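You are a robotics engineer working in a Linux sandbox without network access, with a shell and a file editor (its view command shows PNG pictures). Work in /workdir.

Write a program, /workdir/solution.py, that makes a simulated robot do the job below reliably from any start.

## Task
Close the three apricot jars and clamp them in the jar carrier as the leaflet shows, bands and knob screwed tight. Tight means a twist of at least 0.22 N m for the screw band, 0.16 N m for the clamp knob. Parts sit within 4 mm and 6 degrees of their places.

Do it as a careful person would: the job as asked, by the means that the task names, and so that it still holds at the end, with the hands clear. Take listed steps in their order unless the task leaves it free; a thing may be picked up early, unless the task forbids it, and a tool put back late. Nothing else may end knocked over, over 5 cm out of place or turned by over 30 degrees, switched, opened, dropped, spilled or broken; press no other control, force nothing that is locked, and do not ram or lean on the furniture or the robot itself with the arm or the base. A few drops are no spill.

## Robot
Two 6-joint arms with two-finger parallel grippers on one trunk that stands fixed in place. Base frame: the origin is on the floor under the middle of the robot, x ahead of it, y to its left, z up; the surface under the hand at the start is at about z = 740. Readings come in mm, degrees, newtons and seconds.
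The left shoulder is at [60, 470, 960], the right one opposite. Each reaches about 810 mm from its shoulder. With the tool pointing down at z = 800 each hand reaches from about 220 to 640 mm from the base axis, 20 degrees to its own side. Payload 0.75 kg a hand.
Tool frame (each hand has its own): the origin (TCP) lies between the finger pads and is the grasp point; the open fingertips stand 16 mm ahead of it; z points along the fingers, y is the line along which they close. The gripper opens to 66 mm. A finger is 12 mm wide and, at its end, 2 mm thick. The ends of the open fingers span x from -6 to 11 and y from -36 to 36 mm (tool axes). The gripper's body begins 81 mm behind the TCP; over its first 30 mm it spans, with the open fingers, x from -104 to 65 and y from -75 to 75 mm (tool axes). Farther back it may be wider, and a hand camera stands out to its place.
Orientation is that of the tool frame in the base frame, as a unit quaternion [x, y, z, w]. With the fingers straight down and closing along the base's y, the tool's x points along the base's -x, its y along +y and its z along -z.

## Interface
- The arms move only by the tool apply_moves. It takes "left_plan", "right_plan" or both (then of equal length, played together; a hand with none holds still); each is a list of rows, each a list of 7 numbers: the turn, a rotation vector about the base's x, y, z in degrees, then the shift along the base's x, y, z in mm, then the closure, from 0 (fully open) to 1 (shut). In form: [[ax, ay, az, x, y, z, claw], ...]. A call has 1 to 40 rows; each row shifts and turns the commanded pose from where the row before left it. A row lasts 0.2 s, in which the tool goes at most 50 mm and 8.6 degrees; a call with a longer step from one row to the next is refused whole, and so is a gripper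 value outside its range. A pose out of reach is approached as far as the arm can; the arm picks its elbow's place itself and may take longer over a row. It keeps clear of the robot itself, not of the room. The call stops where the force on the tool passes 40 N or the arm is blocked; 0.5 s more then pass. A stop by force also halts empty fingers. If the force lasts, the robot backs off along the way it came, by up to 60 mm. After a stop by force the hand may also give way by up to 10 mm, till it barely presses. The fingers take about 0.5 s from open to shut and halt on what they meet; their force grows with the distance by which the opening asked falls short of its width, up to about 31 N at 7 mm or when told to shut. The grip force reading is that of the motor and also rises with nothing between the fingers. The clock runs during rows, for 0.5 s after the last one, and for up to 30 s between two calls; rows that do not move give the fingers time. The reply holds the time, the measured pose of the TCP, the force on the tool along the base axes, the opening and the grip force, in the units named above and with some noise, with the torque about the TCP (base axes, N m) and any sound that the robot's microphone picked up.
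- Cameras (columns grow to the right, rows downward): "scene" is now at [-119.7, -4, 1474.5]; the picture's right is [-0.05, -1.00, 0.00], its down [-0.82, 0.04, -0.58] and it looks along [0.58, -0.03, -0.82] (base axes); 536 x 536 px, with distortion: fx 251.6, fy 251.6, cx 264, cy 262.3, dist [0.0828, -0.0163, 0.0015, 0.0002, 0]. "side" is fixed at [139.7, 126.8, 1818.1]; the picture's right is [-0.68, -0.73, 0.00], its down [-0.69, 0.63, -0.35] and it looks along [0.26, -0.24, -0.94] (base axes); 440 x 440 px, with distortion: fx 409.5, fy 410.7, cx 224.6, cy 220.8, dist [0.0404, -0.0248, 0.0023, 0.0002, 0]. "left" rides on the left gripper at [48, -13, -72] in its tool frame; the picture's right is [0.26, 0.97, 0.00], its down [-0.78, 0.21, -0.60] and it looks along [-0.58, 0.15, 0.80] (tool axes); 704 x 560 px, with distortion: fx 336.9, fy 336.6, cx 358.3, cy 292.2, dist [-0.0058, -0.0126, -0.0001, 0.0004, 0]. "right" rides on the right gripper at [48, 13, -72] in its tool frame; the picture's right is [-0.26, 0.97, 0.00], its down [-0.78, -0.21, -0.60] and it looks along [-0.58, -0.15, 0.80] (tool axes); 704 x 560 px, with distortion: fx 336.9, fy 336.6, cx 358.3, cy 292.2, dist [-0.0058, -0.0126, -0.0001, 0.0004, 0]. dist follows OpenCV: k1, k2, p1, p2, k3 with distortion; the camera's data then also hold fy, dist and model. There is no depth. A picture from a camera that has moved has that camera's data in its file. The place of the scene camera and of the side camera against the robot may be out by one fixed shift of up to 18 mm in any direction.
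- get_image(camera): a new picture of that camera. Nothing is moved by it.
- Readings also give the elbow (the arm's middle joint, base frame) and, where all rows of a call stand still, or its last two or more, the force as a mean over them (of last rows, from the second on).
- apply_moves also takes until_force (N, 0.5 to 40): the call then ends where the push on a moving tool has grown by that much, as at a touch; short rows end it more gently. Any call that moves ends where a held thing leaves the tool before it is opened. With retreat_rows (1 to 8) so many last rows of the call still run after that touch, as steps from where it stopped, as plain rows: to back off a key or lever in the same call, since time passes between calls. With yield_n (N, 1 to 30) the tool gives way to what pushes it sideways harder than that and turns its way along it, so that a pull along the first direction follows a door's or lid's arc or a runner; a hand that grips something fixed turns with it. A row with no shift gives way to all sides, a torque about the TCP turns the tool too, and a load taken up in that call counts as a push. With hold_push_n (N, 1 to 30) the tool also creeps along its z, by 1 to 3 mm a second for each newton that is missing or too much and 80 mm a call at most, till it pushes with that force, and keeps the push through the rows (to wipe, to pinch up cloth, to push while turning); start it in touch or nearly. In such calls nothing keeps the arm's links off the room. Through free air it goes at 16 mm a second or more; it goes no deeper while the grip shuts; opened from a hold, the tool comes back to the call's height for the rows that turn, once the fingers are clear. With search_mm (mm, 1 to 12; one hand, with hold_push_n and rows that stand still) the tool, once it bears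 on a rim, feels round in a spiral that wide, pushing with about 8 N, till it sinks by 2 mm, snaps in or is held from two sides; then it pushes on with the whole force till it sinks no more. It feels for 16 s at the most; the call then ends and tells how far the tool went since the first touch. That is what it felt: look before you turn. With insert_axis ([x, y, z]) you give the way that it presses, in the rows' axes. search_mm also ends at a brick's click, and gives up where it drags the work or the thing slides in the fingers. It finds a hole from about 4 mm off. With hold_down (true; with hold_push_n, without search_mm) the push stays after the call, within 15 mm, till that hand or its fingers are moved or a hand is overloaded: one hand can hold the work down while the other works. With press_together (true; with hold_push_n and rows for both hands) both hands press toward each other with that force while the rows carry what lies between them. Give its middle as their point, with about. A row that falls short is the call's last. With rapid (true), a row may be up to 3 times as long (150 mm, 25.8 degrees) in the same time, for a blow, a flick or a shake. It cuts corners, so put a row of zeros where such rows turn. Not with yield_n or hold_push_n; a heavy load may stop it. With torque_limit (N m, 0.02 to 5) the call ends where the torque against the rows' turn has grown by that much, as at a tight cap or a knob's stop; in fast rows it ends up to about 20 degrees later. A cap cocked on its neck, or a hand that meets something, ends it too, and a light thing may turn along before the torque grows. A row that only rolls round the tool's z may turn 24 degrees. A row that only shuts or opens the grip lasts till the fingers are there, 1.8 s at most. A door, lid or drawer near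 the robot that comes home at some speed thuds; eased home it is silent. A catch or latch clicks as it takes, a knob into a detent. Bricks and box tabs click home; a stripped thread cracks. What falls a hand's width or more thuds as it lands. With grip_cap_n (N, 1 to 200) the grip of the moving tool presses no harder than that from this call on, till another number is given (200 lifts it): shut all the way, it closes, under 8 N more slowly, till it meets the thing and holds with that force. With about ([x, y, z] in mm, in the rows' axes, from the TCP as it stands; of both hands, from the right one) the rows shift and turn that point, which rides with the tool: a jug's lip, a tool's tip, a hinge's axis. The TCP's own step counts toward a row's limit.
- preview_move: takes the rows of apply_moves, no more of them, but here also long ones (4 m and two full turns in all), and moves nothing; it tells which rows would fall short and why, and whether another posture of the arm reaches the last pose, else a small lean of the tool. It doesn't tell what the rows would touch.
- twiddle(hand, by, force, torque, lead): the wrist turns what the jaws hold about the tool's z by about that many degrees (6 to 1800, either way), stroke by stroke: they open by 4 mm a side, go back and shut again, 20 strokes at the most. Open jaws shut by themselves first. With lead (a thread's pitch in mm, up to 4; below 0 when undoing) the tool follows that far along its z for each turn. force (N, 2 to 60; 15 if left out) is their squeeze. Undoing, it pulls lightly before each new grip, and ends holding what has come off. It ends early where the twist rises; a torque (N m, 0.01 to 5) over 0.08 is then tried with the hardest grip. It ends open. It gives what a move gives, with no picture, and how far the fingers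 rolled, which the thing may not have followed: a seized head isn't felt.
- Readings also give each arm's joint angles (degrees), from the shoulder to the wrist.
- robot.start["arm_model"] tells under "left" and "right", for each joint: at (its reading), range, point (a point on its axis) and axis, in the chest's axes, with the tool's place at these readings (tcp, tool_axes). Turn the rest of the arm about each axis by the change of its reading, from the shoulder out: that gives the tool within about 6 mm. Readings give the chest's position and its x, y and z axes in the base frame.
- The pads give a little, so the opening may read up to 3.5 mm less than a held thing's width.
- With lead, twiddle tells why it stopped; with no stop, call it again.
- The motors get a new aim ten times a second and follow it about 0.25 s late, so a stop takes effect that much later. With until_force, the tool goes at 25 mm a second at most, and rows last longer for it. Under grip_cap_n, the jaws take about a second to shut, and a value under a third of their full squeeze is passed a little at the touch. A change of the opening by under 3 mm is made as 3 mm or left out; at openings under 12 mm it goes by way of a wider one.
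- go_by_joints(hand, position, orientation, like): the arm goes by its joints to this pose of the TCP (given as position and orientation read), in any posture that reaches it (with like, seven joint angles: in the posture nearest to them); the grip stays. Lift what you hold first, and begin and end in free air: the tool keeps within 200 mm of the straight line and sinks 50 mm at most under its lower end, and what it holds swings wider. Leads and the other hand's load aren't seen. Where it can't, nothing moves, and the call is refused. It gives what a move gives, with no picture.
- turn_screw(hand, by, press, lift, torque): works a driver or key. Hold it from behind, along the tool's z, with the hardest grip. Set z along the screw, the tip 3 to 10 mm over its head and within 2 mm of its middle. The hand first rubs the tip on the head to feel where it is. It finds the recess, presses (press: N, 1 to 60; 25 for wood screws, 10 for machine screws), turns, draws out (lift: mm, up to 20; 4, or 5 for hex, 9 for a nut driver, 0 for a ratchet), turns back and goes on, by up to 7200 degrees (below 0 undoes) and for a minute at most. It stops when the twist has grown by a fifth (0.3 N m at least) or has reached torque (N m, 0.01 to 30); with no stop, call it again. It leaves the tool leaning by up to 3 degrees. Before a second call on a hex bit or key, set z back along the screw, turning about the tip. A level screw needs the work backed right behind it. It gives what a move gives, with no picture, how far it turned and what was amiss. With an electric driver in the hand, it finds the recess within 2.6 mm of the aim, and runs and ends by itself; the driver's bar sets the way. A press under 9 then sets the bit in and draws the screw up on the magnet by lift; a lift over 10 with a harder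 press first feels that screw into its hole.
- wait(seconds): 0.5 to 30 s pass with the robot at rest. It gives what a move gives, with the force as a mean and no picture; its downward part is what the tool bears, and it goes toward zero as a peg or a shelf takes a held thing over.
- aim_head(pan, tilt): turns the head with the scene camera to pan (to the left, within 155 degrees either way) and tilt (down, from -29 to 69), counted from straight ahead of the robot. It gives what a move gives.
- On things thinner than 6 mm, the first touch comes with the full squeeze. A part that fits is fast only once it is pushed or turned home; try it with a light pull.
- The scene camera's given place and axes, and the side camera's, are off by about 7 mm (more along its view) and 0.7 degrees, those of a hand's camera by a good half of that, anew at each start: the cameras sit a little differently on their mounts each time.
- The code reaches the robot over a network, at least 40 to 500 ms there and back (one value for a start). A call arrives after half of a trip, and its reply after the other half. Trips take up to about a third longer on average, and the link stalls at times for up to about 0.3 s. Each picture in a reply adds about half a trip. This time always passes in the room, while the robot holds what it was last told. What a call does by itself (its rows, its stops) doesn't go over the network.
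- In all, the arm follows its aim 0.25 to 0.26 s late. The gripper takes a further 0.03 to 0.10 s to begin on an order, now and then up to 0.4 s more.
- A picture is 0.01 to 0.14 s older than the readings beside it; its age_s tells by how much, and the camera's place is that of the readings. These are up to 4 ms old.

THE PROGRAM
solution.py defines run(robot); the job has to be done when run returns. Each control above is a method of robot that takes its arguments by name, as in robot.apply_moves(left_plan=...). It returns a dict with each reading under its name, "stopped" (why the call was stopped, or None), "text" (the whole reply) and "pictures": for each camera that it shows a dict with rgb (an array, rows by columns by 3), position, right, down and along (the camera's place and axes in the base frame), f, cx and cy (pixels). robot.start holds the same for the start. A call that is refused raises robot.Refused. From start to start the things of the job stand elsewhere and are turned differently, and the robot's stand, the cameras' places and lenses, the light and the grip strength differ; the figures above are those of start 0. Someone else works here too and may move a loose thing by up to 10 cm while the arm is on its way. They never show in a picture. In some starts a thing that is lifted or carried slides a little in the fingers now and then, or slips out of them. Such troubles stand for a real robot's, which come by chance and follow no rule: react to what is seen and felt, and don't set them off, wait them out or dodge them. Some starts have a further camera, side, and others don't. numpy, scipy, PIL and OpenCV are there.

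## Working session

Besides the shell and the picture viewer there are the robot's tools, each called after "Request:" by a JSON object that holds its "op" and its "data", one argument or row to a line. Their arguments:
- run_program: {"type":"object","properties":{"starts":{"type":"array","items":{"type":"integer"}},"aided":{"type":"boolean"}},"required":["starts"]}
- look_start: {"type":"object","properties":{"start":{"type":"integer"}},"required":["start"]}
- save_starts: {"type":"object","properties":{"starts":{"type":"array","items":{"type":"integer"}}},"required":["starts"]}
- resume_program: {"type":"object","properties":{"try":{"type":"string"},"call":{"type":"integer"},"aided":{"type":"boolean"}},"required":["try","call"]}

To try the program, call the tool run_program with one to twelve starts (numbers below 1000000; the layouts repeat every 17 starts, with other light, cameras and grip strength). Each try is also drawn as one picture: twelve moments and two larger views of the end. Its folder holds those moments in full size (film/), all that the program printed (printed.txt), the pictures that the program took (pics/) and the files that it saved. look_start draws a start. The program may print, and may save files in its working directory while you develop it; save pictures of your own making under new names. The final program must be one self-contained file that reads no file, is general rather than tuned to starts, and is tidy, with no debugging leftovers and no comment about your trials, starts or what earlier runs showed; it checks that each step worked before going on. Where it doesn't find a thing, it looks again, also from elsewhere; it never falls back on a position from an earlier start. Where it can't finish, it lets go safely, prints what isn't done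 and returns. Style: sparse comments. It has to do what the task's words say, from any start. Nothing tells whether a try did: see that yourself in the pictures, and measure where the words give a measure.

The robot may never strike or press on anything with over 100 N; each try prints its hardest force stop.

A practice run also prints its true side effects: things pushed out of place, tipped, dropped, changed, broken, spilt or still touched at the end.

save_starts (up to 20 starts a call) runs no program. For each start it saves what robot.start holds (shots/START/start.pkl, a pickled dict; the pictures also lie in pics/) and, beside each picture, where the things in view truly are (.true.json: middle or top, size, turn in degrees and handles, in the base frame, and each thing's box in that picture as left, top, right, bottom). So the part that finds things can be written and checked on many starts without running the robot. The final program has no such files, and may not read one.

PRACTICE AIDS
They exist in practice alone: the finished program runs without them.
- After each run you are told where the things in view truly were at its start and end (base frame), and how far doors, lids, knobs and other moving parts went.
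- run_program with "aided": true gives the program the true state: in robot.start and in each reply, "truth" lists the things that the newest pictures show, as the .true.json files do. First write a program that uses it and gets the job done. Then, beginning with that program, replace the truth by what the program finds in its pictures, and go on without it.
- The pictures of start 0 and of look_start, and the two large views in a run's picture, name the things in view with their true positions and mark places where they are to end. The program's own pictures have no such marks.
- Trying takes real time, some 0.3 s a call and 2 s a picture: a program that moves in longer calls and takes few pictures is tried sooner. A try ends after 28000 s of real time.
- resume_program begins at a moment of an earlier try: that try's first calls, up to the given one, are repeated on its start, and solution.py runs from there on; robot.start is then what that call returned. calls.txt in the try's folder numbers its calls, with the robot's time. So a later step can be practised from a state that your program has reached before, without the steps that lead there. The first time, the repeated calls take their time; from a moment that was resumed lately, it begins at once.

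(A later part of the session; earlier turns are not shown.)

```bash
cd /workdir; cat src/c_dots.py src/d_sight.py
```

```text
WELLS = WELL_OFFSET * heading(np.array([0., 120, 240]))
DOTS = np.vstack([well + np.vstack([np.zeros(3), 10 * heading(np.arange(30., 360, 60)),
                                    20 * heading(np.arange(0., 360, 30))]) for well in WELLS])


def dark_spots(view):
    grey = cv2.GaussianBlur(view.rgb.astype(np.float32).mean(2), (0, 0), .7)
    around = cv2.morphologyEx(grey, cv2.MORPH_CLOSE, cv2.getStructuringElement(cv2.MORPH_ELLIPSE, (17, 17)))
    depth = (around - grey) / (around + 8)
    weight = np.maximum(depth - np.maximum(.15, .55 * cv2.dilate(depth, np.ones((7, 7)))), 0)
    count, labels, stats, _ = cv2.connectedComponentsWithStats((weight > 0).astype(np.uint8), connectivity=4)
    width, height, area = stats[:, 2:].T
    round_ones = np.flatnonzero((area >= 4) & (area < 250) & (area > .45 * width * height)
                                & (np.maximum(width, height) < 3 * np.minimum(width, height)))
    return np.array(ndimage.center_of_mass(weight, labels, round_ones)).reshape(-1, 2)[:, ::-1]


def match_dots(view, middle):
    """The dots in the floors of the wells: their numbers and pixels, and the carrier's pose as this view gives it."""
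    pixels = dark_spots(view)
    if len(pixels) < 25:
        return None
    spots = view.on_plane(pixels, TABLE + SEAT['jar'])[:, :2]
    near = flat(spots - middle[:2]) < 150
    pixels, spots = pixels[near], spots[near]
    gaps = flat(spots[:, None] - spots)
    votes = 2 * (np.abs(gaps - 10) < 1.5).sum(1) + (np.abs(gaps - 20) < 2).sum(1) - 2 * (np.abs(gaps - 16) < 2).sum(1)
    centres = spots[np.argsort(-votes)[:8]] @ [1, 1j]
    model, tree, best = DOTS[:, :2] @ [1, 1j], cKDTree(spots), []
    for first in centres:
        for second in centres:
            scale = (second - first) / (model[19] - model[0])
            if not .85 < abs(scale) < 1.15:
                continue
            guess = first + scale * (model - model[0])
            guess = np.c_[guess.real, guess.imag]
            for slack in (3.5, 2.5, 1.):
                apart, nearest = tree.query(guess)
                found = np.flatnonzero(apart < slack)
                warp = cv2.findHomography(DOTS[found, :2], spots[nearest[found]])[0] if len(found) >= 20 else None
                if warp is None:
                    break
                guess = cv2.perspectiveTransform(DOTS[None, :, :2], warp)[0]
            else:
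                if len(found) > len(best) and np.bincount(found // 19, minlength=3).min() >= 3:
                    best, seen, wells = found, pixels[nearest[found]], guess[::19]
    if len(best) < 28:
        return None
    return best, seen, upright([*wells.mean(0), TABLE], bearing(wells[0] - wells.mean(0)))


ERROR_SPREAD = np.array([1, .4, .4, 2.5, 1.5, 1.5, .6, .6, .6, 4, 4, 4.])


def calibrate(arms, sightings):
    """Fits the arms' errors and the carrier's poses to all dots seen; sightings are grouped by where it stood."""
    def misses(x):
        errors = dict(zip(HANDS, x[:24].reshape(2, 12)))
        result = [x[:24] / np.tile(ERROR_SPREAD, 2)]
        for group, (px, py, yaw) in zip(sightings, x[24:].reshape(-1, 3)):
            for view, numbers, pixels, seen in group:
                frame = upright([px, py, TABLE + SEAT['jar']], yaw + 120 * round((yaw_of(seen) - yaw) / 120))
                camera = arms[view.side].camera(view.angles, view.read, errors[view.side])
                result.append((view.project(apply(frame, DOTS[numbers]), camera) - pixels).ravel() / .6)
        return np.concatenate(result)

    stands = [[*group[0][3][:2, 3], yaw_of(group[0][3])] for group in sightings]
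    first = np.r_[arms['left'].error, arms['right'].error, np.ravel(stands)]
    fit = least_squares(misses, first, loss='soft_l1', f_scale=2., x_scale='jac', max_nfev=30)
    if np.quantile(np.abs(fit.fun[24:]), .98) > 3:
        raise Trouble('the carrier moved while it was measured')
    log('q98', np.quantile(np.abs(fit.fun[24:]), .98).round(2))
    arms['left'].error, arms['right'].error = fit.x[:24].reshape(2, 12)
    return upright([*fit.x[-3:-1], TABLE], fit.x[-1])


BASE = 172, 838    # the front and the top of the robot's base


def finger(opening, depths):
    """The corners of a finger's sections at these places along the tool's z."""
    back, front, inner, outer = (np.interp(depths, [-75, -55, -45, -20, 0, 16], sizes) for sizes in (
        [-24, -25, -31, -19, -10, -6], [19, 22, 29, 18, 12, 11], [8, 6, 5, 3, 1, 0], [27, 27, 27, 19, 10, 3]))
    return np.array([np.c_[x, opening / 2 + y, depths] for x in (back, 0 * back, front) for y in (inner, outer)])


def hull_mask(view, hulls, margin):
    mask = np.zeros(view.rgb.shape[:2], np.uint8)
    for points in hulls:
        hull = cv2.convexHull(view.project(points).round().astype(np.int32))
        cv2.fillConvexPoly(mask, hull, 1)
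        cv2.polylines(mask, [hull], True, 1, 2 * margin + 1)
    return mask > 0


def finger_mask(view, margin):
    sections = [finger(view.width, np.array(span)).reshape(-1, 3) for span in ([16., 0], [0., -20], [-20., -45], [-45., -62])]
    return hull_mask(view, [apply(view.tool, points * [1, side, 1]) for points in sections for side in (1, -1)], margin)


def prepare_view(view):
    """Brightness and warmth, which is zero on the blue table in any light, and their slopes."""
    if not hasattr(view, 'slopes'):
        rgb = cv2.GaussianBlur(view.rgb.astype(np.float32), (0, 0), .9)
        red, green, blue = np.moveaxis(rgb[::4, ::4][(rgb[::4, ::4, 1] > 50) & (rgb[::4, ::4, 2] > 1.08 * rgb[::4, ::4, 0])], -1, 0)
        ratio = np.median(red / blue) if len(red) > 200 else .72
        layers = np.dstack([rgb.mean(2), rgb[..., 0] - ratio * rgb[..., 2]])
        scale = 8 * (cv2.GaussianBlur(layers[..., 0], (0, 0), 6) + 25)
        view.slopes = np.dstack([cv2.Sobel(layers, -1, 1, 0), cv2.Sobel(layers, -1, 0, 1)]) / scale[..., None]
        view.smooth, view.ratio = rgb, ratio
    return view


# An edge is a row of place, direction, outward direction and cue: the weights of brightness and warmth inside it, and
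# whether their signs count.
ANY, WARM, DARK = (1, 1, 0), (0, 1.5, 1), (-1, 0, 1)
P = dict(jr=25., j0=6.5, j2=66., jt=21.5, j1=76., lr=22.5, l0=8.5, l1=12.7, br=26.9, bh=17.85, b1=20., kr=17.1, k0=17.3, k1=27.7, kl=.55,
         hr=11.9, hh=4.68, h1=15.7, aw=8.75, az=3., al=79.5, pr=88., p0=0., p1=8., wr=31., wz=24., sr=4., s1=132., gr=27.75, g0=3.5, g1=70.)


def edge_rows(places, directions, outward, cue):
    return np.hstack(np.broadcast_arrays(places, directions, outward, cue))


def ring(radius, z, cue, count=48, lobes=0.):
    angles = np.arange(count) * 360. / count
    out, wave = heading(angles), np.radians(8 * angles)[:, None]
    return edge_rows((radius + lobes * np.cos(wave)) * out + z * UP,
                     radius * heading(angles + 90) - 8 * lobes * np.sin(wave) * out, out, cue)


def line(start, end, outward, cue, count=8):
    return edge_rows(np.linspace(start, end, count), np.subtract(end, start), outward, cue)


def contour(eye, radius, low, high, cue, count=48, lobes=0., ends=(1, 1)):
    """The outline of an upright cylinder as it is seen from the eye."""
    parts = []
    for z, cap in np.array([(low, -1), (high, 1)])[np.flatnonzero(ends)]:
        rim = ring(radius, z, cue, count, lobes)
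        rim = rim[(rim[:, 6:9] @ eye > radius) != (cap * (eye[2] - z) > 0)]
        parts.append(rim + cap * np.eye(12)[8])
    if flat(eye) > radius and high - low > 20:
        for side in (-1, 1):
            out = heading(bearing(eye) + side * np.degrees(np.arccos(radius / flat(eye))))
            parts.append(line(radius * out + low * UP, radius * out + high * UP, out, cue, 12))
    return np.vstack(parts)


def edges_of(kind, eye):
    if kind == 'jar':
        parts = [contour(eye, P['jr'], P['j0'], P['j2'], WARM, ends=(1, 0)), contour(eye, P['jt'], P['j1'] - 1, P['j1'], WARM, ends=(0, 1)),
                 contour(eye, P['gr'], P['g0'], P['g1'], DARK, ends=(1, 0))]
    elif kind == 'lid':
        parts = [contour(eye, P['lr'], P['l0'], P['l1'], ANY, 64)]
    elif kind == 'band':
        parts = [ring(P['br'], P['b1'], ANY), ring(P['bh'], P['b1'], ANY)]
    elif kind == 'knob':
        parts = [contour(eye, P['kr'], P['k0'], P['k1'], DARK, 80, P['kl'])]
    elif kind == 'star':
        parts = [ring(P['hr'], P['h1'], ANY, 32), ring(P['hh'], P['h1'], ANY, 24)]
        for angle in (0., 120., 240.):
            out, side = heading(angle), heading(angle + 90)
            root, tip = 16 * out + P['az'] * UP, P['al'] * out + P['az'] * UP
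            parts += [line(root + way * P['aw'] * side, tip - 3 * out + way * P['aw'] * side, way * side, ANY) for way in (-1, 1)]
            parts.append(line(tip - 5 * side, tip + 5 * side, out, ANY, 3))
    else:
        parts = [contour(eye, P['pr'], P['p0'], P['p1'], WARM, 96), ring(P['sr'], P['s1'], ANY, 12)]
        parts += [ring(P['wr'], P['wz'], ANY, 24) + np.r_[well, np.zeros(9)] for well in WELLS]
    return np.vstack(parts)


SOLIDS = {'jar': (28, 1, 88), 'lid': (21.5, 1, 12), 'band': (26, 1, 19), 'star': (11, 1, 15), 'knob': (16, 17, 26)}


def is_hidden(eye, places, things):
    """Which places have one of the things between them and the eye."""
    hidden = np.zeros(len(places), bool)
    for kind, frame in things:
        if kind in SOLIDS:
            radius, low, high = SOLIDS[kind]
            start, ends = apply(np.linalg.inv(frame), eye), apply(np.linalg.inv(frame), places)
            rays = ends - start
            first, last = np.sort(([[low], [high]] - start[2]) / np.where(rays[:, 2] == 0, 1e-9, rays[:, 2]), 0).clip(0, 1)
            nearest = np.clip(-rays[:, :2] @ start[:2] / (flat(rays) ** 2 + 1e-9), first, last)
            hidden |= (first < last) & (flat(start + nearest[:, None] * rays) < radius)
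    return hidden


def visible_edges(view, parts, frame, blockers, mask):
    """Places, pixels, outward normals and cues of the edges in sight; the parts' frames are given in the frame."""
    eye, found = view.pose[:3, 3], []
    things = [Thing(kind, frame @ local) for kind, local in parts]
    for thing in things:
        rows = edges_of(thing.kind, apply(np.linalg.inv(thing.frame), eye))
        rows[:, :9] = (rows[:, :9].reshape(-1, 3) @ thing.frame[:3, :3].T).reshape(-1, 9)
        rows[:, :3] += thing.frame[:3, 3]
        others = [other for other in things + blockers if other is not thing or thing.kind == 'star']
        found.append(rows[~is_hidden(eye, rows[:, :3], others)])
    places, directions, outward, cues = np.split(np.vstack(found), 4, 1)
    pixels = view.project(places)
    normals = (view.project(places + .01 * directions) - pixels) @ [[0, 1], [-1, 0]]
    normals *= np.sign(np.sum(normals * (view.project(places + outward) - pixels), 1))[:, None]
    normals /= flat(normals)[:, None] + 1e-9
    seen = np.all((pixels > 4) & (pixels < np.array(mask.shape[::-1]) - 5), 1)
    seen[seen] = ~mask[tuple(pixels[seen].round().astype(int).T[::-1])]
    return places[seen], pixels[seen], normals[seen], cues[seen]


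def edge_strength(slopes, pixels, normals, cues):
    """How well the picture shows each edge at each of its pixels."""
    found = cv2.remap(slopes, pixels.astype(np.float32), None, cv2.INTER_LINEAR)
    x, y = normals.T[..., None, None]
    across, along = -found[..., :2] * x - found[..., 2:] * y, found[..., :2] * y - found[..., 2:] * x
    across, along = (np.where(cues[:, 2:], np.sum(part * cues[:, None, :2], -1), flat(part)) for part in (across, along))
    return np.maximum(across - .5 * np.abs(along), 0)


def fit_edges(view, parts, guess, spread, blockers, mask):
    """The frame near the guess whose edges match the picture, and the share of them that is seen."""
    slopes = prepare_view(view).slopes
    spread = np.array(spread, float)[[0, 0, 1, 2, 2, 3]] + 1e-3
    pivot = apply(guess, UP * SHAPES[parts[0][0]].height * .7 * (parts[0][0] != 'carrier'))

    def moved(change):
        return pose(turn(change[3:]), pivot + change[:3]) @ shifted(guess, -pivot)

    def sample(change):
        places, pixels, normals, cues = visible_edges(view, parts, moved(change), blockers, mask)
        steps = [np.broadcast_to(axis, places.shape) for axis in np.eye(3)]
        steps += [np.cross(np.radians(axis), places - pivot - change[:3]) for axis in np.eye(3)]
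        return pixels, normals, cues, np.stack([view.project(places + step) - pixels for step in steps], -1)

    change = np.zeros(6)
    pixels, normals, cues, motion = sample(change)
    if len(pixels) < 15:
        return guess, 0.
    blurred = cv2.GaussianBlur(slopes, (0, 0), 1.6)
    pace = 3 / np.maximum(np.sqrt(np.mean(np.einsum('ni,nij->nj', normals, motion) ** 2, 0)) * 1.4, 1e-3)
    counts = (3 * spread / pace).astype(int) * [1, 1, 1, 0, 0, 1]
    grid = np.stack(np.meshgrid(*[np.arange(-n, n + 1) * step for n, step in zip(counts, pace)]), -1).reshape(-1, 6)
    grid = grid[np.linalg.norm(grid / spread, axis=1) < 3.2][:32000]
    strength = edge_strength(blurred, pixels[:, None] + grid @ motion.transpose(0, 2, 1), normals, cues)
    change = grid[np.argmax(np.mean(strength / (strength + .015), 0) - .006 * np.sum((grid / spread) ** 2, 1))]
    for reach in (8, 6, 4, 3, 2, 2):
        pixels, normals, cues, motion = sample(change)
        if len(pixels) < 15:
            return guess, 0.
        offsets = np.linspace(-reach, reach, 33)
        strength = edge_strength(slopes, pixels[:, None] + offsets[:, None] * normals[:, None], normals, cues)
        peaks = strength * (strength >= ndimage.maximum_filter1d(strength, 3, 1))
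        peaks[:, [0, -1]] = 0
        quality = peaks / (peaks + .02)
        best = np.argmax(quality * np.exp(-.5 * (offsets / reach) ** 2), 1)
        quality, misses, motion = quality[np.arange(len(best)), best], offsets[best], np.einsum('ni,nij->nj', normals, motion)
        step = np.zeros(6)
        for _ in range(4):
            weights = quality / (1 + ((misses - motion @ step) / (reach / 3)) ** 2) / 2
            step = np.linalg.solve(motion.T * weights @ motion + np.diag(spread ** -2), motion.T * weights @ misses - change / spread ** 2)
        change = change + step
    view.debug = pixels, normals, misses - motion @ step, quality
    return moved(change), np.mean((quality > .3) & (np.abs(misses - motion @ step) < 1.3))
```

```bash
cd /workdir; cat src/e_plan.py; sed -n 1,250p src/f_job.py
```

```text
def box(*spans, step=6):
    grids = [np.linspace(low, high, int((high - low) / step) + 2) for low, high in spans]
    return np.stack(np.meshgrid(*grids), -1).reshape(-1, 3)


def gripper(opening):
    """Points of the fingers, the rail, the cameras and the wrist in the tool's frame."""
    fingers = finger(opening, np.arange(-74., 17, 6)).reshape(-1, 3)
    return np.vstack([fingers, fingers * [1, -1, 1], box((-24, 19), (-75, 75), (-100, -75), step=12),
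                      box((20, 64), (-24, 24), (-93, -71), step=12), box((-117, -38), (-21, 21), (-141, -97), step=16),
                      box((-38, 30), (-37, 37), (-225, -100), step=24)])


def clearance(points, things):
    """The least distance of the points from the robot's base and the things, and the nearest thing."""
    least, nearest = np.maximum(points[:, 0] - BASE[0], points[:, 2] - BASE[1]).min(), None
    for thing in things:
        local = points - thing.frame[:3, 3]
        for radius, height in SHAPES[thing.kind].bodies:
            out, over = flat(local) - radius, local[:, 2] - height
            distance = (np.hypot(np.maximum(out, 0), np.maximum(over, 0)) + np.minimum(np.maximum(out, over), 0)).min()
            if distance < least:
                least, nearest = distance, thing
    return least, nearest


def grasp_pose(kind, foot, yaw, lean):
    axes = downward(yaw, lean)
    low = apply(pose(axes), finger(0, np.array([16.])).reshape(-1, 3))[:, 2].min()
    place = foot + UP * (SHAPES[kind].grip - 8) - 8 * axes[:, 2]
    return raised(pose(axes, place), foot[2] + SHAPES[kind].grip - 17 - low if kind != 'jar' else 0)


def hover_pose(kind, grasp):
    shape = SHAPES[kind]
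    return shifted(grasp, grasp[:3, 2] * max(shape.height - shape.grip + 38, 48) / grasp[2, 2])


def holding_pose(grip, foot, yaw, lean=0.):
    """The tool's pose that stands a thing, held with this grip, upright on its foot."""
    axes = downward(yaw, lean)
    axes = turn(np.degrees(np.cross(axes @ grip[:3, 2], UP))) @ axes
    return pose(axes, foot - axes @ grip[:3, 3])


Grasp = namedtuple('Grasp', 'score room blocker hand yaw lean')


def grasp_options(hand, thing, others, leans):
    arm, foot, points = hand.arm, thing.frame[:3, 3], gripper(SHAPES[thing.kind].opening)
    for lean in leans:
        for swing in (0, -20, 20, -40, 40) if lean else range(-135, 136, 15):
            yaw = bearing(foot - arm.shoulder) + swing
            grasp = grasp_pose(thing.kind, foot, yaw, lean)
            stops = [grasp, hover_pose(thing.kind, grasp), raised(grasp, carry_height(thing.kind))]
            if all(arm.reaches(stop) and abs(arm.solve(stop)[3]) < 70 for stop in stops):
                room, blocker = clearance(np.vstack([apply(stop, points) for stop in stops[:2]]), others)
                cost = abs(swing) * (.1 if lean else .015) + lean * .05 + 4 * (lean > 0) + arm.stretch(grasp) / 200
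                cost += .3 * max(arm.stretch(stops[2]) - HEAVY.get(thing.kind, 600), 0)
                yield Grasp(min(room, 14) - cost, room, blocker, hand, yaw, lean)


def best_grasp(hands, thing, others, leans=(0, 15, 25, 35, 42, 48, 52)):
    options = [option for hand in hands for option in grasp_options(hand, thing, others, leans)]
    if not options:
        raise Trouble(f'the {thing.kind} is out of reach')
    return max(options, key=lambda option: option.score)


def free_spot(hand, thing, lean, others, avoid):
    """A place on the table where the thing can be set down and taken again from straight above."""
    shape, shoulder, best = SHAPES[thing.kind], hand.arm.shoulder, (-np.inf, None)
    points = gripper(shape.opening)
    for spot in box((270, 600), (-520, 520), (TABLE, TABLE), step=25)[::2]:
        grasp = grasp_pose(thing.kind, spot, bearing(spot - shoulder), lean)
        if not 300 < flat(spot - shoulder) < 525 or in_zones(spot, shape.radius + 15, avoid) or not hand.arm.reaches(grasp):
            continue
        room = min([flat(other.frame[:3, 3] - spot) - SHAPES[other.kind].radius - shape.radius for other in others] + [70])
        score = min(room, 3 * clearance(apply(grasp, points), others)[0]) - flat(spot - thing.frame[:3, 3]) / 25
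        if room > 15 and score > best[0]:
            best = score, spot
    if best[0] < 0:
        raise Trouble(f'there is no room to set the {thing.kind} down')
    return best[1]


def in_zones(place, radius, zones):
    return any(flat(place - middle) < radius + size for middle, size in zones)


def viewpoints(arm, middle, count=7):
    """Poses that show the place from several sides and distances, with the wrist turned differently."""
    dice = np.random.default_rng(1)
    for roll in np.linspace(-80, 80, count):
        for _ in range(300):
            yaw, lean, side, spin, ahead, beside, distance = dice.uniform(
                [-15, -25, -12, -20, -.58, -.1, 240], [15, 25, 12, 20, -.2, .1, 330])
            axes = downward(bearing(middle - arm.shoulder) + yaw, lean) @ turn([side, 0, 0]) @ turn(UP * (roll + spin))
            sight = axes @ [ahead, beside, .8] / np.linalg.norm([ahead, beside, .8])
            goal = pose(axes, middle - distance * sight - axes @ arm.mount[:3, 3])
            if goal[2, 3] > carry_height() - 10 and goal[0, 3] > BASE[0] + 50 and sight[2] < -.65 and arm.reaches(goal):
                yield goal
                break


STATION = np.array([304., 0, TABLE])    # both arms reach all wells here
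HOLDS = (('left', -115), ('left', -98), ('right', 98))    # for each well, the hand that holds its jar and its heading
KEEP_FREE = [(STATION, 103)] + [(STATION + well - back * heading(way), 30)
                                for well, (_, way) in zip(WELLS, HOLDS) for back in (90, 125, 160)]
SURVEY = [(250, 520, 1040, 15, 0), (450, 520, 1030, 10, 0), (580, 460, 1020, 0, 15),
          (560, 200, 1020, -15, 15), (420, 190, 1030, -15, 0), (255, 160, 1040, -10, 0)]    # x, y, z, yaw, lean

# How far over its seat a part comes to rest when it is set on, and how much higher it first meets the rim.
RESTS = {'jar': (0, 16), 'lid': (0, 6), 'band': (6, 11), 'star': (0, 24), 'knob': (6.5, 1.5)}
FEELS = [np.zeros(3), *(1.5 * heading(np.array([0., 180, 60, 240, 120, 300]))), *(3 * heading(np.arange(0., 360, 45)))]
Thread = namedtuple('Thread', 'pitch stroke most needed aim')
THREADS = {'band': Thread(4, 112, 1100, .22, .35), 'knob': Thread(1.25, 272, 3000, .16, .29)}

# Spreads of a guess: sideways and up in mm, tilt and yaw in degrees.
ON_TABLE, IN_HAND, IN_PLACE = (5, 2, 0, 4), (3, 3, 3, 3), (2.5, 2.5, 2, 3)


class Job:
    def __init__(self, robot):
        self.link = Link(robot)
        self.hands = {side: Hand(self.link, side) for side in HANDS}
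        self.things = []       # what stands on the table, apart from the carrier
        self.carrier = None    # its frame, with x toward the first well
        self.fitted = []       # (kind, well)
        self.sightings = []
        self.holder = None

    # Looking

    def use(self, hand):
        for other in self.hands.values():
            if other is not hand and other is not self.holder:
                other.park()
        return hand

    def survey(self):
        views = []
        for hand in self.hands.values():
            side = np.sign(self.use(hand).arm.shoulder[1])
            for x, y, z, yaw, lean in SURVEY:
                hand.travel(pose(downward(side * yaw, lean), [x, side * y, z]))
                views.append(hand.look())
        return views

    def note(self, view, hidden=()):
        """Adds what the view shows to what is known."""
        for thing in spot(view, [Thing('carrier', self.carrier), *hidden]):
            self.things = [other for other in self.things if gap(other.frame, thing.frame) > 25] + [thing]

    def take_stock(self):
        views = self.survey()
        self.place_carrier(find_carrier(views))
        if not self.sightings:
            self.calibrate()
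        self.things = []
        for view in views:
            self.note(self.hands[view.side].placed(view))

    def place_carrier(self, frame):
        if frame is None:
            raise Trouble('the carrier is not where it was')
        near = yaw_of(self.carrier) if self.fitted else 0
        self.carrier = upright([*frame[:2, 3], TABLE], near + wrap(yaw_of(frame) - near, 120))

    def calibrate(self):
        """Both hands look at the dots in the wells from many sides."""
        group, middle = [], self.carrier[:3, 3]
        for hand in self.hands.values():
            self.use(hand).rise()
            for goal in viewpoints(hand.arm, middle):
                hand.move(goal)
                view = hand.look()
                if found := match_dots(view, middle):
                    group.append((view, *found))
        if len(group) < 5:
            raise Trouble('the wells of the carrier were not seen')
        arms = {side: hand.arm for side, hand in self.hands.items()}
        self.place_carrier(calibrate(arms, self.sightings + [group]))
        self.sightings.append(group)

    def seat(self, kind, well):
        place = np.zeros(3) if well is None else WELLS[well]
        return self.carrier @ pose(place=place + UP * SEAT[kind])

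    def yaw_over(self, hand, well):
        """Over a well, the fingers stand clear of the post."""
        straight = bearing(self.carrier[:3, 3] - hand.arm.shoulder)
        return straight if well is None else straight + wrap(yaw_of(self.carrier) + 120 * well - straight, 180)

    def inspect(self, hand, well):
        """A view from over the well or the post, which also brings the carrier's pose up to date."""
        self.use(hand).grip(66)
        foot = self.seat('jar', well)[:3, 3]
        hand.travel(pose(downward(self.yaw_over(hand, well)), [*foot[:2], carry_height()]))
        view = hand.look()
        self.place_carrier(measure_carrier(view, self.carrier, self.fitted))
        return view

    def check_grip(self, hand, view):
        kind, grip = hand.load
        frame = measure(view, kind, view.tool @ grip, IN_HAND, held=True) if kind != 'carrier' else view.tool @ grip
        if frame is None or abs(hand.width - SHAPES[kind].width) > 3.5:
            raise Trouble(f'the {kind} is not held as it should be')
        hand.load = Thing(kind, np.linalg.inv(view.tool) @ frame)
        return hand.load.frame

    # Handling things on the table

    def around(self, thing):
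        """All that stands in the way of a hand that goes for the thing."""
        others = [other for other in self.things if thing.kind != other.kind or gap(other.frame, thing.frame) > 25]
        if thing.kind != 'carrier':
            others += [Thing('carrier', self.carrier)]
            others += [Thing(kind, self.seat(kind, well)) for kind, well in self.fitted]
        return others

    def plan(self, thing, hands=None):
        hands = hands or self.hands.values()
        grasp = best_grasp(hands, thing, self.around(thing))
        if grasp.room < 3 and grasp.blocker is not None and any(grasp.blocker is other for other in self.things):
            blocker = grasp.blocker
            way = [(thing.frame[:3, 3] - back * heading(grasp.yaw), 80) for back in (0, 80, 160)]
            self.shift(blocker, best_grasp(self.hands.values(), blocker, self.around(blocker)), way)
            grasp = best_grasp(hands, thing, self.around(thing))
        return grasp

    def grab(self, thing, grasp):
        kind, shape, hand = thing.kind, SHAPES[thing.kind], self.use(grasp.hand)
        hover = hover_pose(kind, grasp_pose(kind, thing.frame[:3, 3], grasp.yaw, grasp.lean))
        hand.grip(shape.opening)
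        hand.travel(hand.highest(hover, carry_height()))
        self.note(hand.look())
        points = gripper(shape.opening)
        if clearance(apply(hover, points), self.around(thing))[0] < 2:
            raise Trouble(f'there is no room over the {kind}')
        hand.move(hover, speed=20.)
        view = hand.look()
        frame = measure_carrier(view, thing.frame, self.fitted) if kind == 'carrier' else measure(view, kind, thing.frame, ON_TABLE)
        if frame is None:
            raise Trouble(f'the {kind} is not where it was')
        goal = grasp_pose(kind, frame[:3, 3], grasp.yaw, grasp.lean)
        if clearance(apply(goal, points), self.around(thing))[0] < 0:
            raise Trouble(f'there is no room around the {kind}')
        self.seize(hand, kind, frame, goal)
        self.things = [other for other in self.things if gap(other.frame, frame) > 25]

    def pick(self, thing, grasp):
        self.grab(thing, grasp)
        grasp.hand.rise()
        self.check_grip(grasp.hand, grasp.hand.look())

    def seize(self, hand, kind, frame, goal):
        shape, opening = SHAPES[kind], hand.width
        above = shifted(goal, UP * (shape.height - shape.grip + 23))
        hand.move(above, speed=12.)
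        hand.settle(above, 1.2, 2.5, 1.5)
        hand.move(goal, speed=6.)
        hand.settle(goal, 1., 1.2, 1.)
        grip = np.linalg.inv(hand.tool) @ frame
        if abs(hand.grip() - shape.width) > 3:
            hand.release(opening)
            raise Trouble(f'the fingers missed the {kind}')
        grip[1, 3] = 0
        hand.load = Thing(kind, grip)

    def set_down(self, hand, foot, yaw, lean):
        hand.travel(holding_pose(hand.load.frame, foot + 22 * UP, yaw, lean))
        return self.stand(hand, foot, yaw, lean)

    def stand(self, hand, foot, yaw, lean):
        kind, grip = hand.load.kind, self.check_grip(hand, hand.look())
        goal = holding_pose(grip, foot - 3 * UP, yaw, lean)
        above = shifted(goal, UP * (20 if kind == 'carrier' else 12))
        hand.move(above, speed=8.)
        hand.settle(above, 1.5, 3, 1.)
        if hand.lower(goal) > (25 if kind == 'carrier' else 9):
            raise Trouble(f'something is under the {kind}')
        frame = upright([*(hand.tool @ grip)[:2, 3], TABLE], yaw_of(hand.tool @ grip))
        hand.release(SHAPES[kind].opening)
        hand.rise()
        return frame

    def put_aside(self, hand, avoid=()):
        kind, grip = hand.load
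        lean = tilt_of(np.diag([1, 1, -1, 1]) @ grip)
        for _ in range(3):
            thing = Thing(kind, hand.tool @ grip)
            others = self.around(Thing(kind, pose(place=hand.arm.shoulder)))
            foot = free_spot(hand, thing, lean, others, [*KEEP_FREE, *avoid])
            yaw = bearing(foot - hand.arm.shoulder)
            hand.travel(hand.highest(holding_pose(grip, foot + 25 * heading(yaw), yaw, lean), carry_height(kind)))
            view = hand.look()
            self.note(view, [Thing(kind, view.tool @ grip)])
            if not in_zones(foot, SHAPES[kind].radius + 12, [(other.frame[:3, 3], SHAPES[other.kind].radius) for other in self.things]):
                self.things.append(Thing(kind, self.set_down(hand, foot, yaw, lean)))
                return self.things[-1]
        raise Trouble(f'there is no room to set the {kind} down')

    def shift(self, thing, grasp, avoid=()):
        self.pick(thing, grasp)
        return self.put_aside(grasp.hand, avoid)

    def clear(self, zones):
        while found := [thing for thing in self.things if in_zones(thing.frame[:3, 3], SHAPES[thing.kind].radius, zones)]:
            thing = max(found, key=lambda thing: SHAPES[thing.kind].height)
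            self.shift(thing, self.plan(thing), zones)

    def fetch(self, kind):
        """The handiest thing of a kind, brought to where a hand can take it from straight above."""
        found = [thing for thing in self.things if thing.kind == kind]
        if not found:
            raise Trouble(f'no {kind} was found')
        thing = min(found, key=lambda thing: min(flat(thing.frame[:3, 3] - hand.arm.shoulder) for hand in self.hands.values()))
        grasp = self.plan(thing)
        if grasp.lean:
            thing = self.shift(thing, grasp)
            grasp = best_grasp([grasp.hand], thing, self.around(thing), [0])
        return thing, grasp

    def carry_carrier(self):
        """Far out, the carrier is too heavy for the arm, which first draws it in over the table."""
        place, carrier = self.carrier[:3, 3], Thing('carrier', self.carrier)
        hand = min(self.hands.values(), key=lambda hand: flat(place - hand.arm.shoulder))
        slide = heading(bearing(hand.arm.shoulder - place)) * max(flat(place - hand.arm.shoulder) - 590, 0)
        self.clear([KEEP_FREE[0], (place + slide / 2, 98), (place + slide, 98)])
        grasp = self.plan(carrier, [hand])
        self.grab(carrier, grasp)
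        hand.move(shifted(hand.tool, slide + 5 * UP), speed=8.)
        self.place_carrier(self.set_down(hand, STATION, bearing(STATION - hand.arm.shoulder), grasp.lean))
        return hand

    def turn_carrier(self):
        self.clear(KEEP_FREE[:1])
        carrier = Thing('carrier', self.carrier)
        grasp = best_grasp(self.hands.values(), carrier, self.around(carrier), [0])
        hand, straight = grasp.hand, bearing(STATION - grasp.hand.arm.shoulder)
        self.grab(carrier, grasp._replace(yaw=straight))
        yaw = straight - yaw_of(self.carrier)
        hand.move(shifted(hand.tool, 35 * UP), holding_pose(hand.load.frame, STATION + 30 * UP, yaw), speed=8.)
        self.place_carrier(self.stand(hand, STATION, yaw, 0))
        return hand

    def station_carrier(self):
        """Brings the carrier to where both hands reach its wells, with one well straight ahead."""
        for _ in range(5):
            slack, off = 2 if self.fitted else 1, flat(self.carrier[:3, 3] - STATION)
            if off < 6 * slack and abs(yaw_of(self.carrier)) < 5 * slack:
                return
```

```bash
cd /workdir; sed -n 250,490p src/f_job.py
```

```text
                return
            self.inspect(self.carry_carrier() if off > 20 else self.turn_carrier(), None)
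        raise Trouble('the carrier could not be brought within reach of both hands')

    # Putting together

    def is_seated(self, frame, kind, well, over=0):
        seat = shifted(self.seat(kind, well), UP * over)
        if frame is None or gap(frame, seat) > 3.5 or abs(frame[2, 3] - seat[2, 3]) > 3.2 or tilt_of(frame) > 5:
            return False
        return kind != 'star' or abs(wrap(yaw_of(frame) - yaw_of(seat), 120)) < 3

    def find_in_carrier(self, view, kind, well, over=0):
        return measure(view, kind, shifted(self.seat(kind, well), UP * over), IN_PLACE)

    def target(self, view, kind, well):
        """Where the foot of the part comes to rest."""
        foot = self.seat(kind, well)[:3, 3] + UP * RESTS[kind][0]
        if kind == 'band':
            lid = self.find_in_carrier(view, 'lid', well)
            if not self.is_seated(lid, 'lid', well):
                raise Trouble('a lid is not on its jar')
            foot[:2] = lid[:2, 3]
        return foot

    def offer(self, hand, well, foot):
        """Brings the part in the hand over its place; gives the tool's pose with the part set on."""
        kind, grip = hand.load
        yaw = self.yaw_over(hand, well)
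        for height in (45, 8):
            if kind == 'star':
                yaw += wrap(yaw_of(self.carrier) - yaw_of(holding_pose(grip, foot, yaw) @ grip), 120)
            elif kind == 'knob':
                yaw = self.yaw_over(hand, well) + THREADS[kind].stroke / 2
            goal = holding_pose(grip, foot + UP * (RESTS[kind][1] + height), yaw)
            if height > 10:
                hand.travel(hand.highest(goal, carry_height(kind)))
                if measure_carrier(hand.look(), self.carrier, self.fitted, hand.load) is None:
                    raise Trouble('the carrier is not where it was')
            hand.move(goal, speed=12.)
            grip = self.check_grip(hand, hand.look())
        if kind == 'star':
            yaw += wrap(yaw_of(self.carrier) - yaw_of(holding_pose(grip, foot, yaw) @ grip), 120)
        return holding_pose(grip, foot, yaw)

    def set_on(self, hand, goal):
        kind = hand.load.kind
        depth = RESTS[kind][1]
        for offset in FEELS:
            aim = shifted(goal, offset)
            hand.settle(shifted(aim, UP * (depth + 4)))
            height = hand.lower(aim)
            for _ in range(3):
                if kind != 'lid' and 2.5 < height < depth + 3:
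                    hand.wiggle()
                    height = hand.lower(aim)
            if height < (depth + 2 if kind == 'lid' else 3.5) and (kind != 'knob' or self.start_thread(hand)):
                return
        raise Trouble(f'the {kind} did not go on')

    def put_on(self, hand, well, foot):
        kind = hand.load.kind
        self.set_on(hand, self.offer(hand, well, foot))
        hand.release(SHAPES[kind].width + 12)
        self.fitted.append((kind, well))
        hand.rise()

    def take_off(self, hand, kind, well, frame):
        hand.grip(SHAPES[kind].width + 12)
        self.seize(hand, kind, frame, grasp_pose(kind, frame[:3, 3], self.yaw_over(hand, well), 0))
        self.fitted.pop()
        hand.rise()

    def fit(self, kind, well=None):
        self.station_carrier()
        hand = self.hands['left']
        if (kind, well) not in self.fitted:
            thing, grasp = self.fetch(kind)
            hand = grasp.hand
            foot = self.target(self.inspect(hand, well), kind, well)
            self.pick(thing, grasp)
            self.put_on(hand, well, foot)
        for tries in range(3):
            frame = self.find_in_carrier(self.inspect(hand, well), kind, well, RESTS[kind][0])
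            log('sits', kind, None if frame is None else difference(frame, self.seat(kind, well)))
            if self.is_seated(frame, kind, well, RESTS[kind][0]):
                return
            if frame is None:
                self.fitted.pop()
            if frame is None or kind == 'knob' or tries == 2:
                raise Trouble(f'the {kind} does not sit in its place')
            self.take_off(hand, kind, well, frame)
            self.put_on(hand, well, self.seat(kind, well)[:3, 3] + UP * RESTS[kind][0])

    def hold_jar(self, well):
        side, way = HOLDS[well]
        hand, forward = self.use(self.hands[side]), heading(way + yaw_of(self.carrier))
        goal = pose(downward(bearing(forward), 84), self.seat('jar', well)[:3, 3] + 57 * UP - 6 * forward)
        hand.grip(66)
        hand.park()
        hand.jump(shifted(goal, 140 * UP - 70 * forward), 60 * np.sign(hand.arm.shoulder[1]) * np.eye(6)[3])
        self.holder = hand
        hand.move(shifted(goal, 15 * UP - 70 * forward), shifted(goal, -45 * forward), speed=15.)
        hand.settle(shifted(goal, -45 * forward), 1, 2, 1.5)
        hand.move(goal, speed=8.)
        hand.settle(goal, 1, 2, 1.5)
        if abs(hand.grip() - SHAPES['jar'].width) > 3:
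            raise Trouble('the fingers missed the jar')
        hand.send([hand.bearing_down(0)])
        return self.hands[HANDS[1 - HANDS.index(side)]]

    def free_jar(self):
        hand, self.holder = self.holder, None
        hand.release(66)
        back = shifted(hand.tool, -70 * heading(bearing(hand.tool[:3, 2])))
        hand.move(shifted(back, 15 * UP), raised(back, TABLE + 215), speed=15.)
        hand.park()

    def stroke(self, hand, thread, running):
        """Turns clockwise under a light push; tells how far, and the twist beyond that of the free thread."""
        first = hand.angles[5]
        try:
            hand.roll(thread.stroke, hand.bearing_down(3), step=7.5, torque_limit=.18)
            doubt = 0
        except Stopped:
            doubt = 9
        twist, log_ = hand.twist - np.median(running), []
        for count in range(22):
            log_.append(round(twist, 2))
            if count and twist >= thread.aim or twist < .14 and count >= doubt:
                break
            hand.roll(max(1.2, -twist / STIFFNESS[5]) if twist < thread.aim else 0, hand.command, rest=2)
            twist = hand.twist - np.median(running)
        if twist < .14:
            running.append(hand.twist)
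        log('stroke', round(hand.angles[5] - first), *log_)
        return hand.angles[5] - first, twist

    def start_thread(self, hand):
        """Turns the knob and tries it with a light pull."""
        done, _ = self.stroke(hand, THREADS['knob'], [.05])
        height = hand.tool[2, 3]
        hand.send([hand.bearing_down(-4)], rest=2)
        rise = hand.tool[2, 3] - height
        log('pull', done, rise)
        if rise < 2.2:
            return True
        hand.move(shifted(hand.tool, 5 * UP), speed=8.)
        hand.roll(-done, hand.command)
        return False

    def tighten(self, kind, well=None):
        self.station_carrier()
        self.clear(KEEP_FREE)
        shape, thread = SHAPES[kind], THREADS[kind]
        held = 1 if well is None else well
        self.inspect(self.hands[HOLDS[held][0]], None)
        hand = self.hold_jar(held)
        frame = self.find_in_carrier(self.inspect(hand, well), kind, well, 4)
        if frame is None:
            raise Trouble(f'the {kind} is not in its place')
        middle = self.yaw_over(hand, well)
        goal = grasp_pose(kind, frame[:3, 3], middle + thread.stroke / 2, 0)
        opening, running, turned, twist = shape.width + 10, [.05], 0, 0
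        hand.travel(shifted(goal, 28 * UP))
        hand.settle(shifted(goal, 28 * UP), 1, 2, 1)
        while twist < thread.needed + .04:
            if turned > thread.most:
                raise Trouble(f'the {kind} does not get tight')
            hand.settle(goal, .8, 1.5, 1)
            if abs(hand.grip() - shape.width) > 3:
                raise Trouble(f'the fingers missed the {kind}')
            done, twist = self.stroke(hand, thread, running)
            hand.release(opening)
            turned += done
            if twist < thread.needed + .04:
                hand.roll(-done, hand.bearing_down(0))
                goal[2, 3] = max(goal[2, 3] - thread.pitch * done / 360, TABLE + SEAT[kind] + shape.grip)
        hand.rise()
        hand.park()
        self.free_jar()
        if not self.is_seated(self.find_in_carrier(self.inspect(hand, well), kind, well), kind, well):
            raise Trouble(f'the {kind} is tight but not down in its place')

    def let_go(self):
        for hand in self.hands.values():
            if hand is not self.holder and not hand.parked:
                if hand.load and abs(hand.width - SHAPES[hand.load.kind].width) < 5:
                    if hand.load.kind == 'carrier':
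                        lean = tilt_of(np.diag([1, 1, -1, 1]) @ hand.load.frame)
                        self.place_carrier(self.set_down(hand, STATION, bearing(STATION - hand.arm.shoulder), lean))
                    else:
                        self.put_aside(hand)
                hand.release(hand.width + 12)
                hand.park()
        if self.holder:
            self.free_jar()

    def prepare(self):
        if self.carrier is None:
            self.take_stock()
        self.station_carrier()
        self.calibrate()

    def steps(self):
        yield 'setting up the carrier', self.prepare, ()
        for kind in ('jar', 'lid', 'band'):
            for well in range(3):
                yield f'setting on {kind} {well + 1}', self.fit, (kind, well)
        for well in range(3):
            yield f'tightening band {well + 1}', self.tighten, ('band', well)
        yield 'setting on the star', self.fit, ('star',)
        yield 'setting on the knob', self.fit, ('knob',)
        yield 'tightening the knob', self.tighten, ('knob',)


def run(robot):
    job = Job(robot)
    steps, failures, lost = list(job.steps()), 0, False
    while steps and failures < 4:
        name, step, arguments = steps[0]
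        try:
            if lost:
                job.let_go()
                job.take_stock()
            mark(job, name)
            step(*arguments)
            steps, failures, lost = steps[1:], 0, False
        except Trouble as trouble:
            print(f'{name}: {trouble}')
            log(f'TROUBLE {name}: {trouble}')
            failures, lost = failures + 1, True
    for _ in range(3):
        try:
            job.let_go()
            break
        except Trouble as trouble:
            print(f'letting go: {trouble}')
    print('Not done: ' + ', '.join(name for name, _, _ in steps) if steps else 'The jars are closed and clamped.')
```

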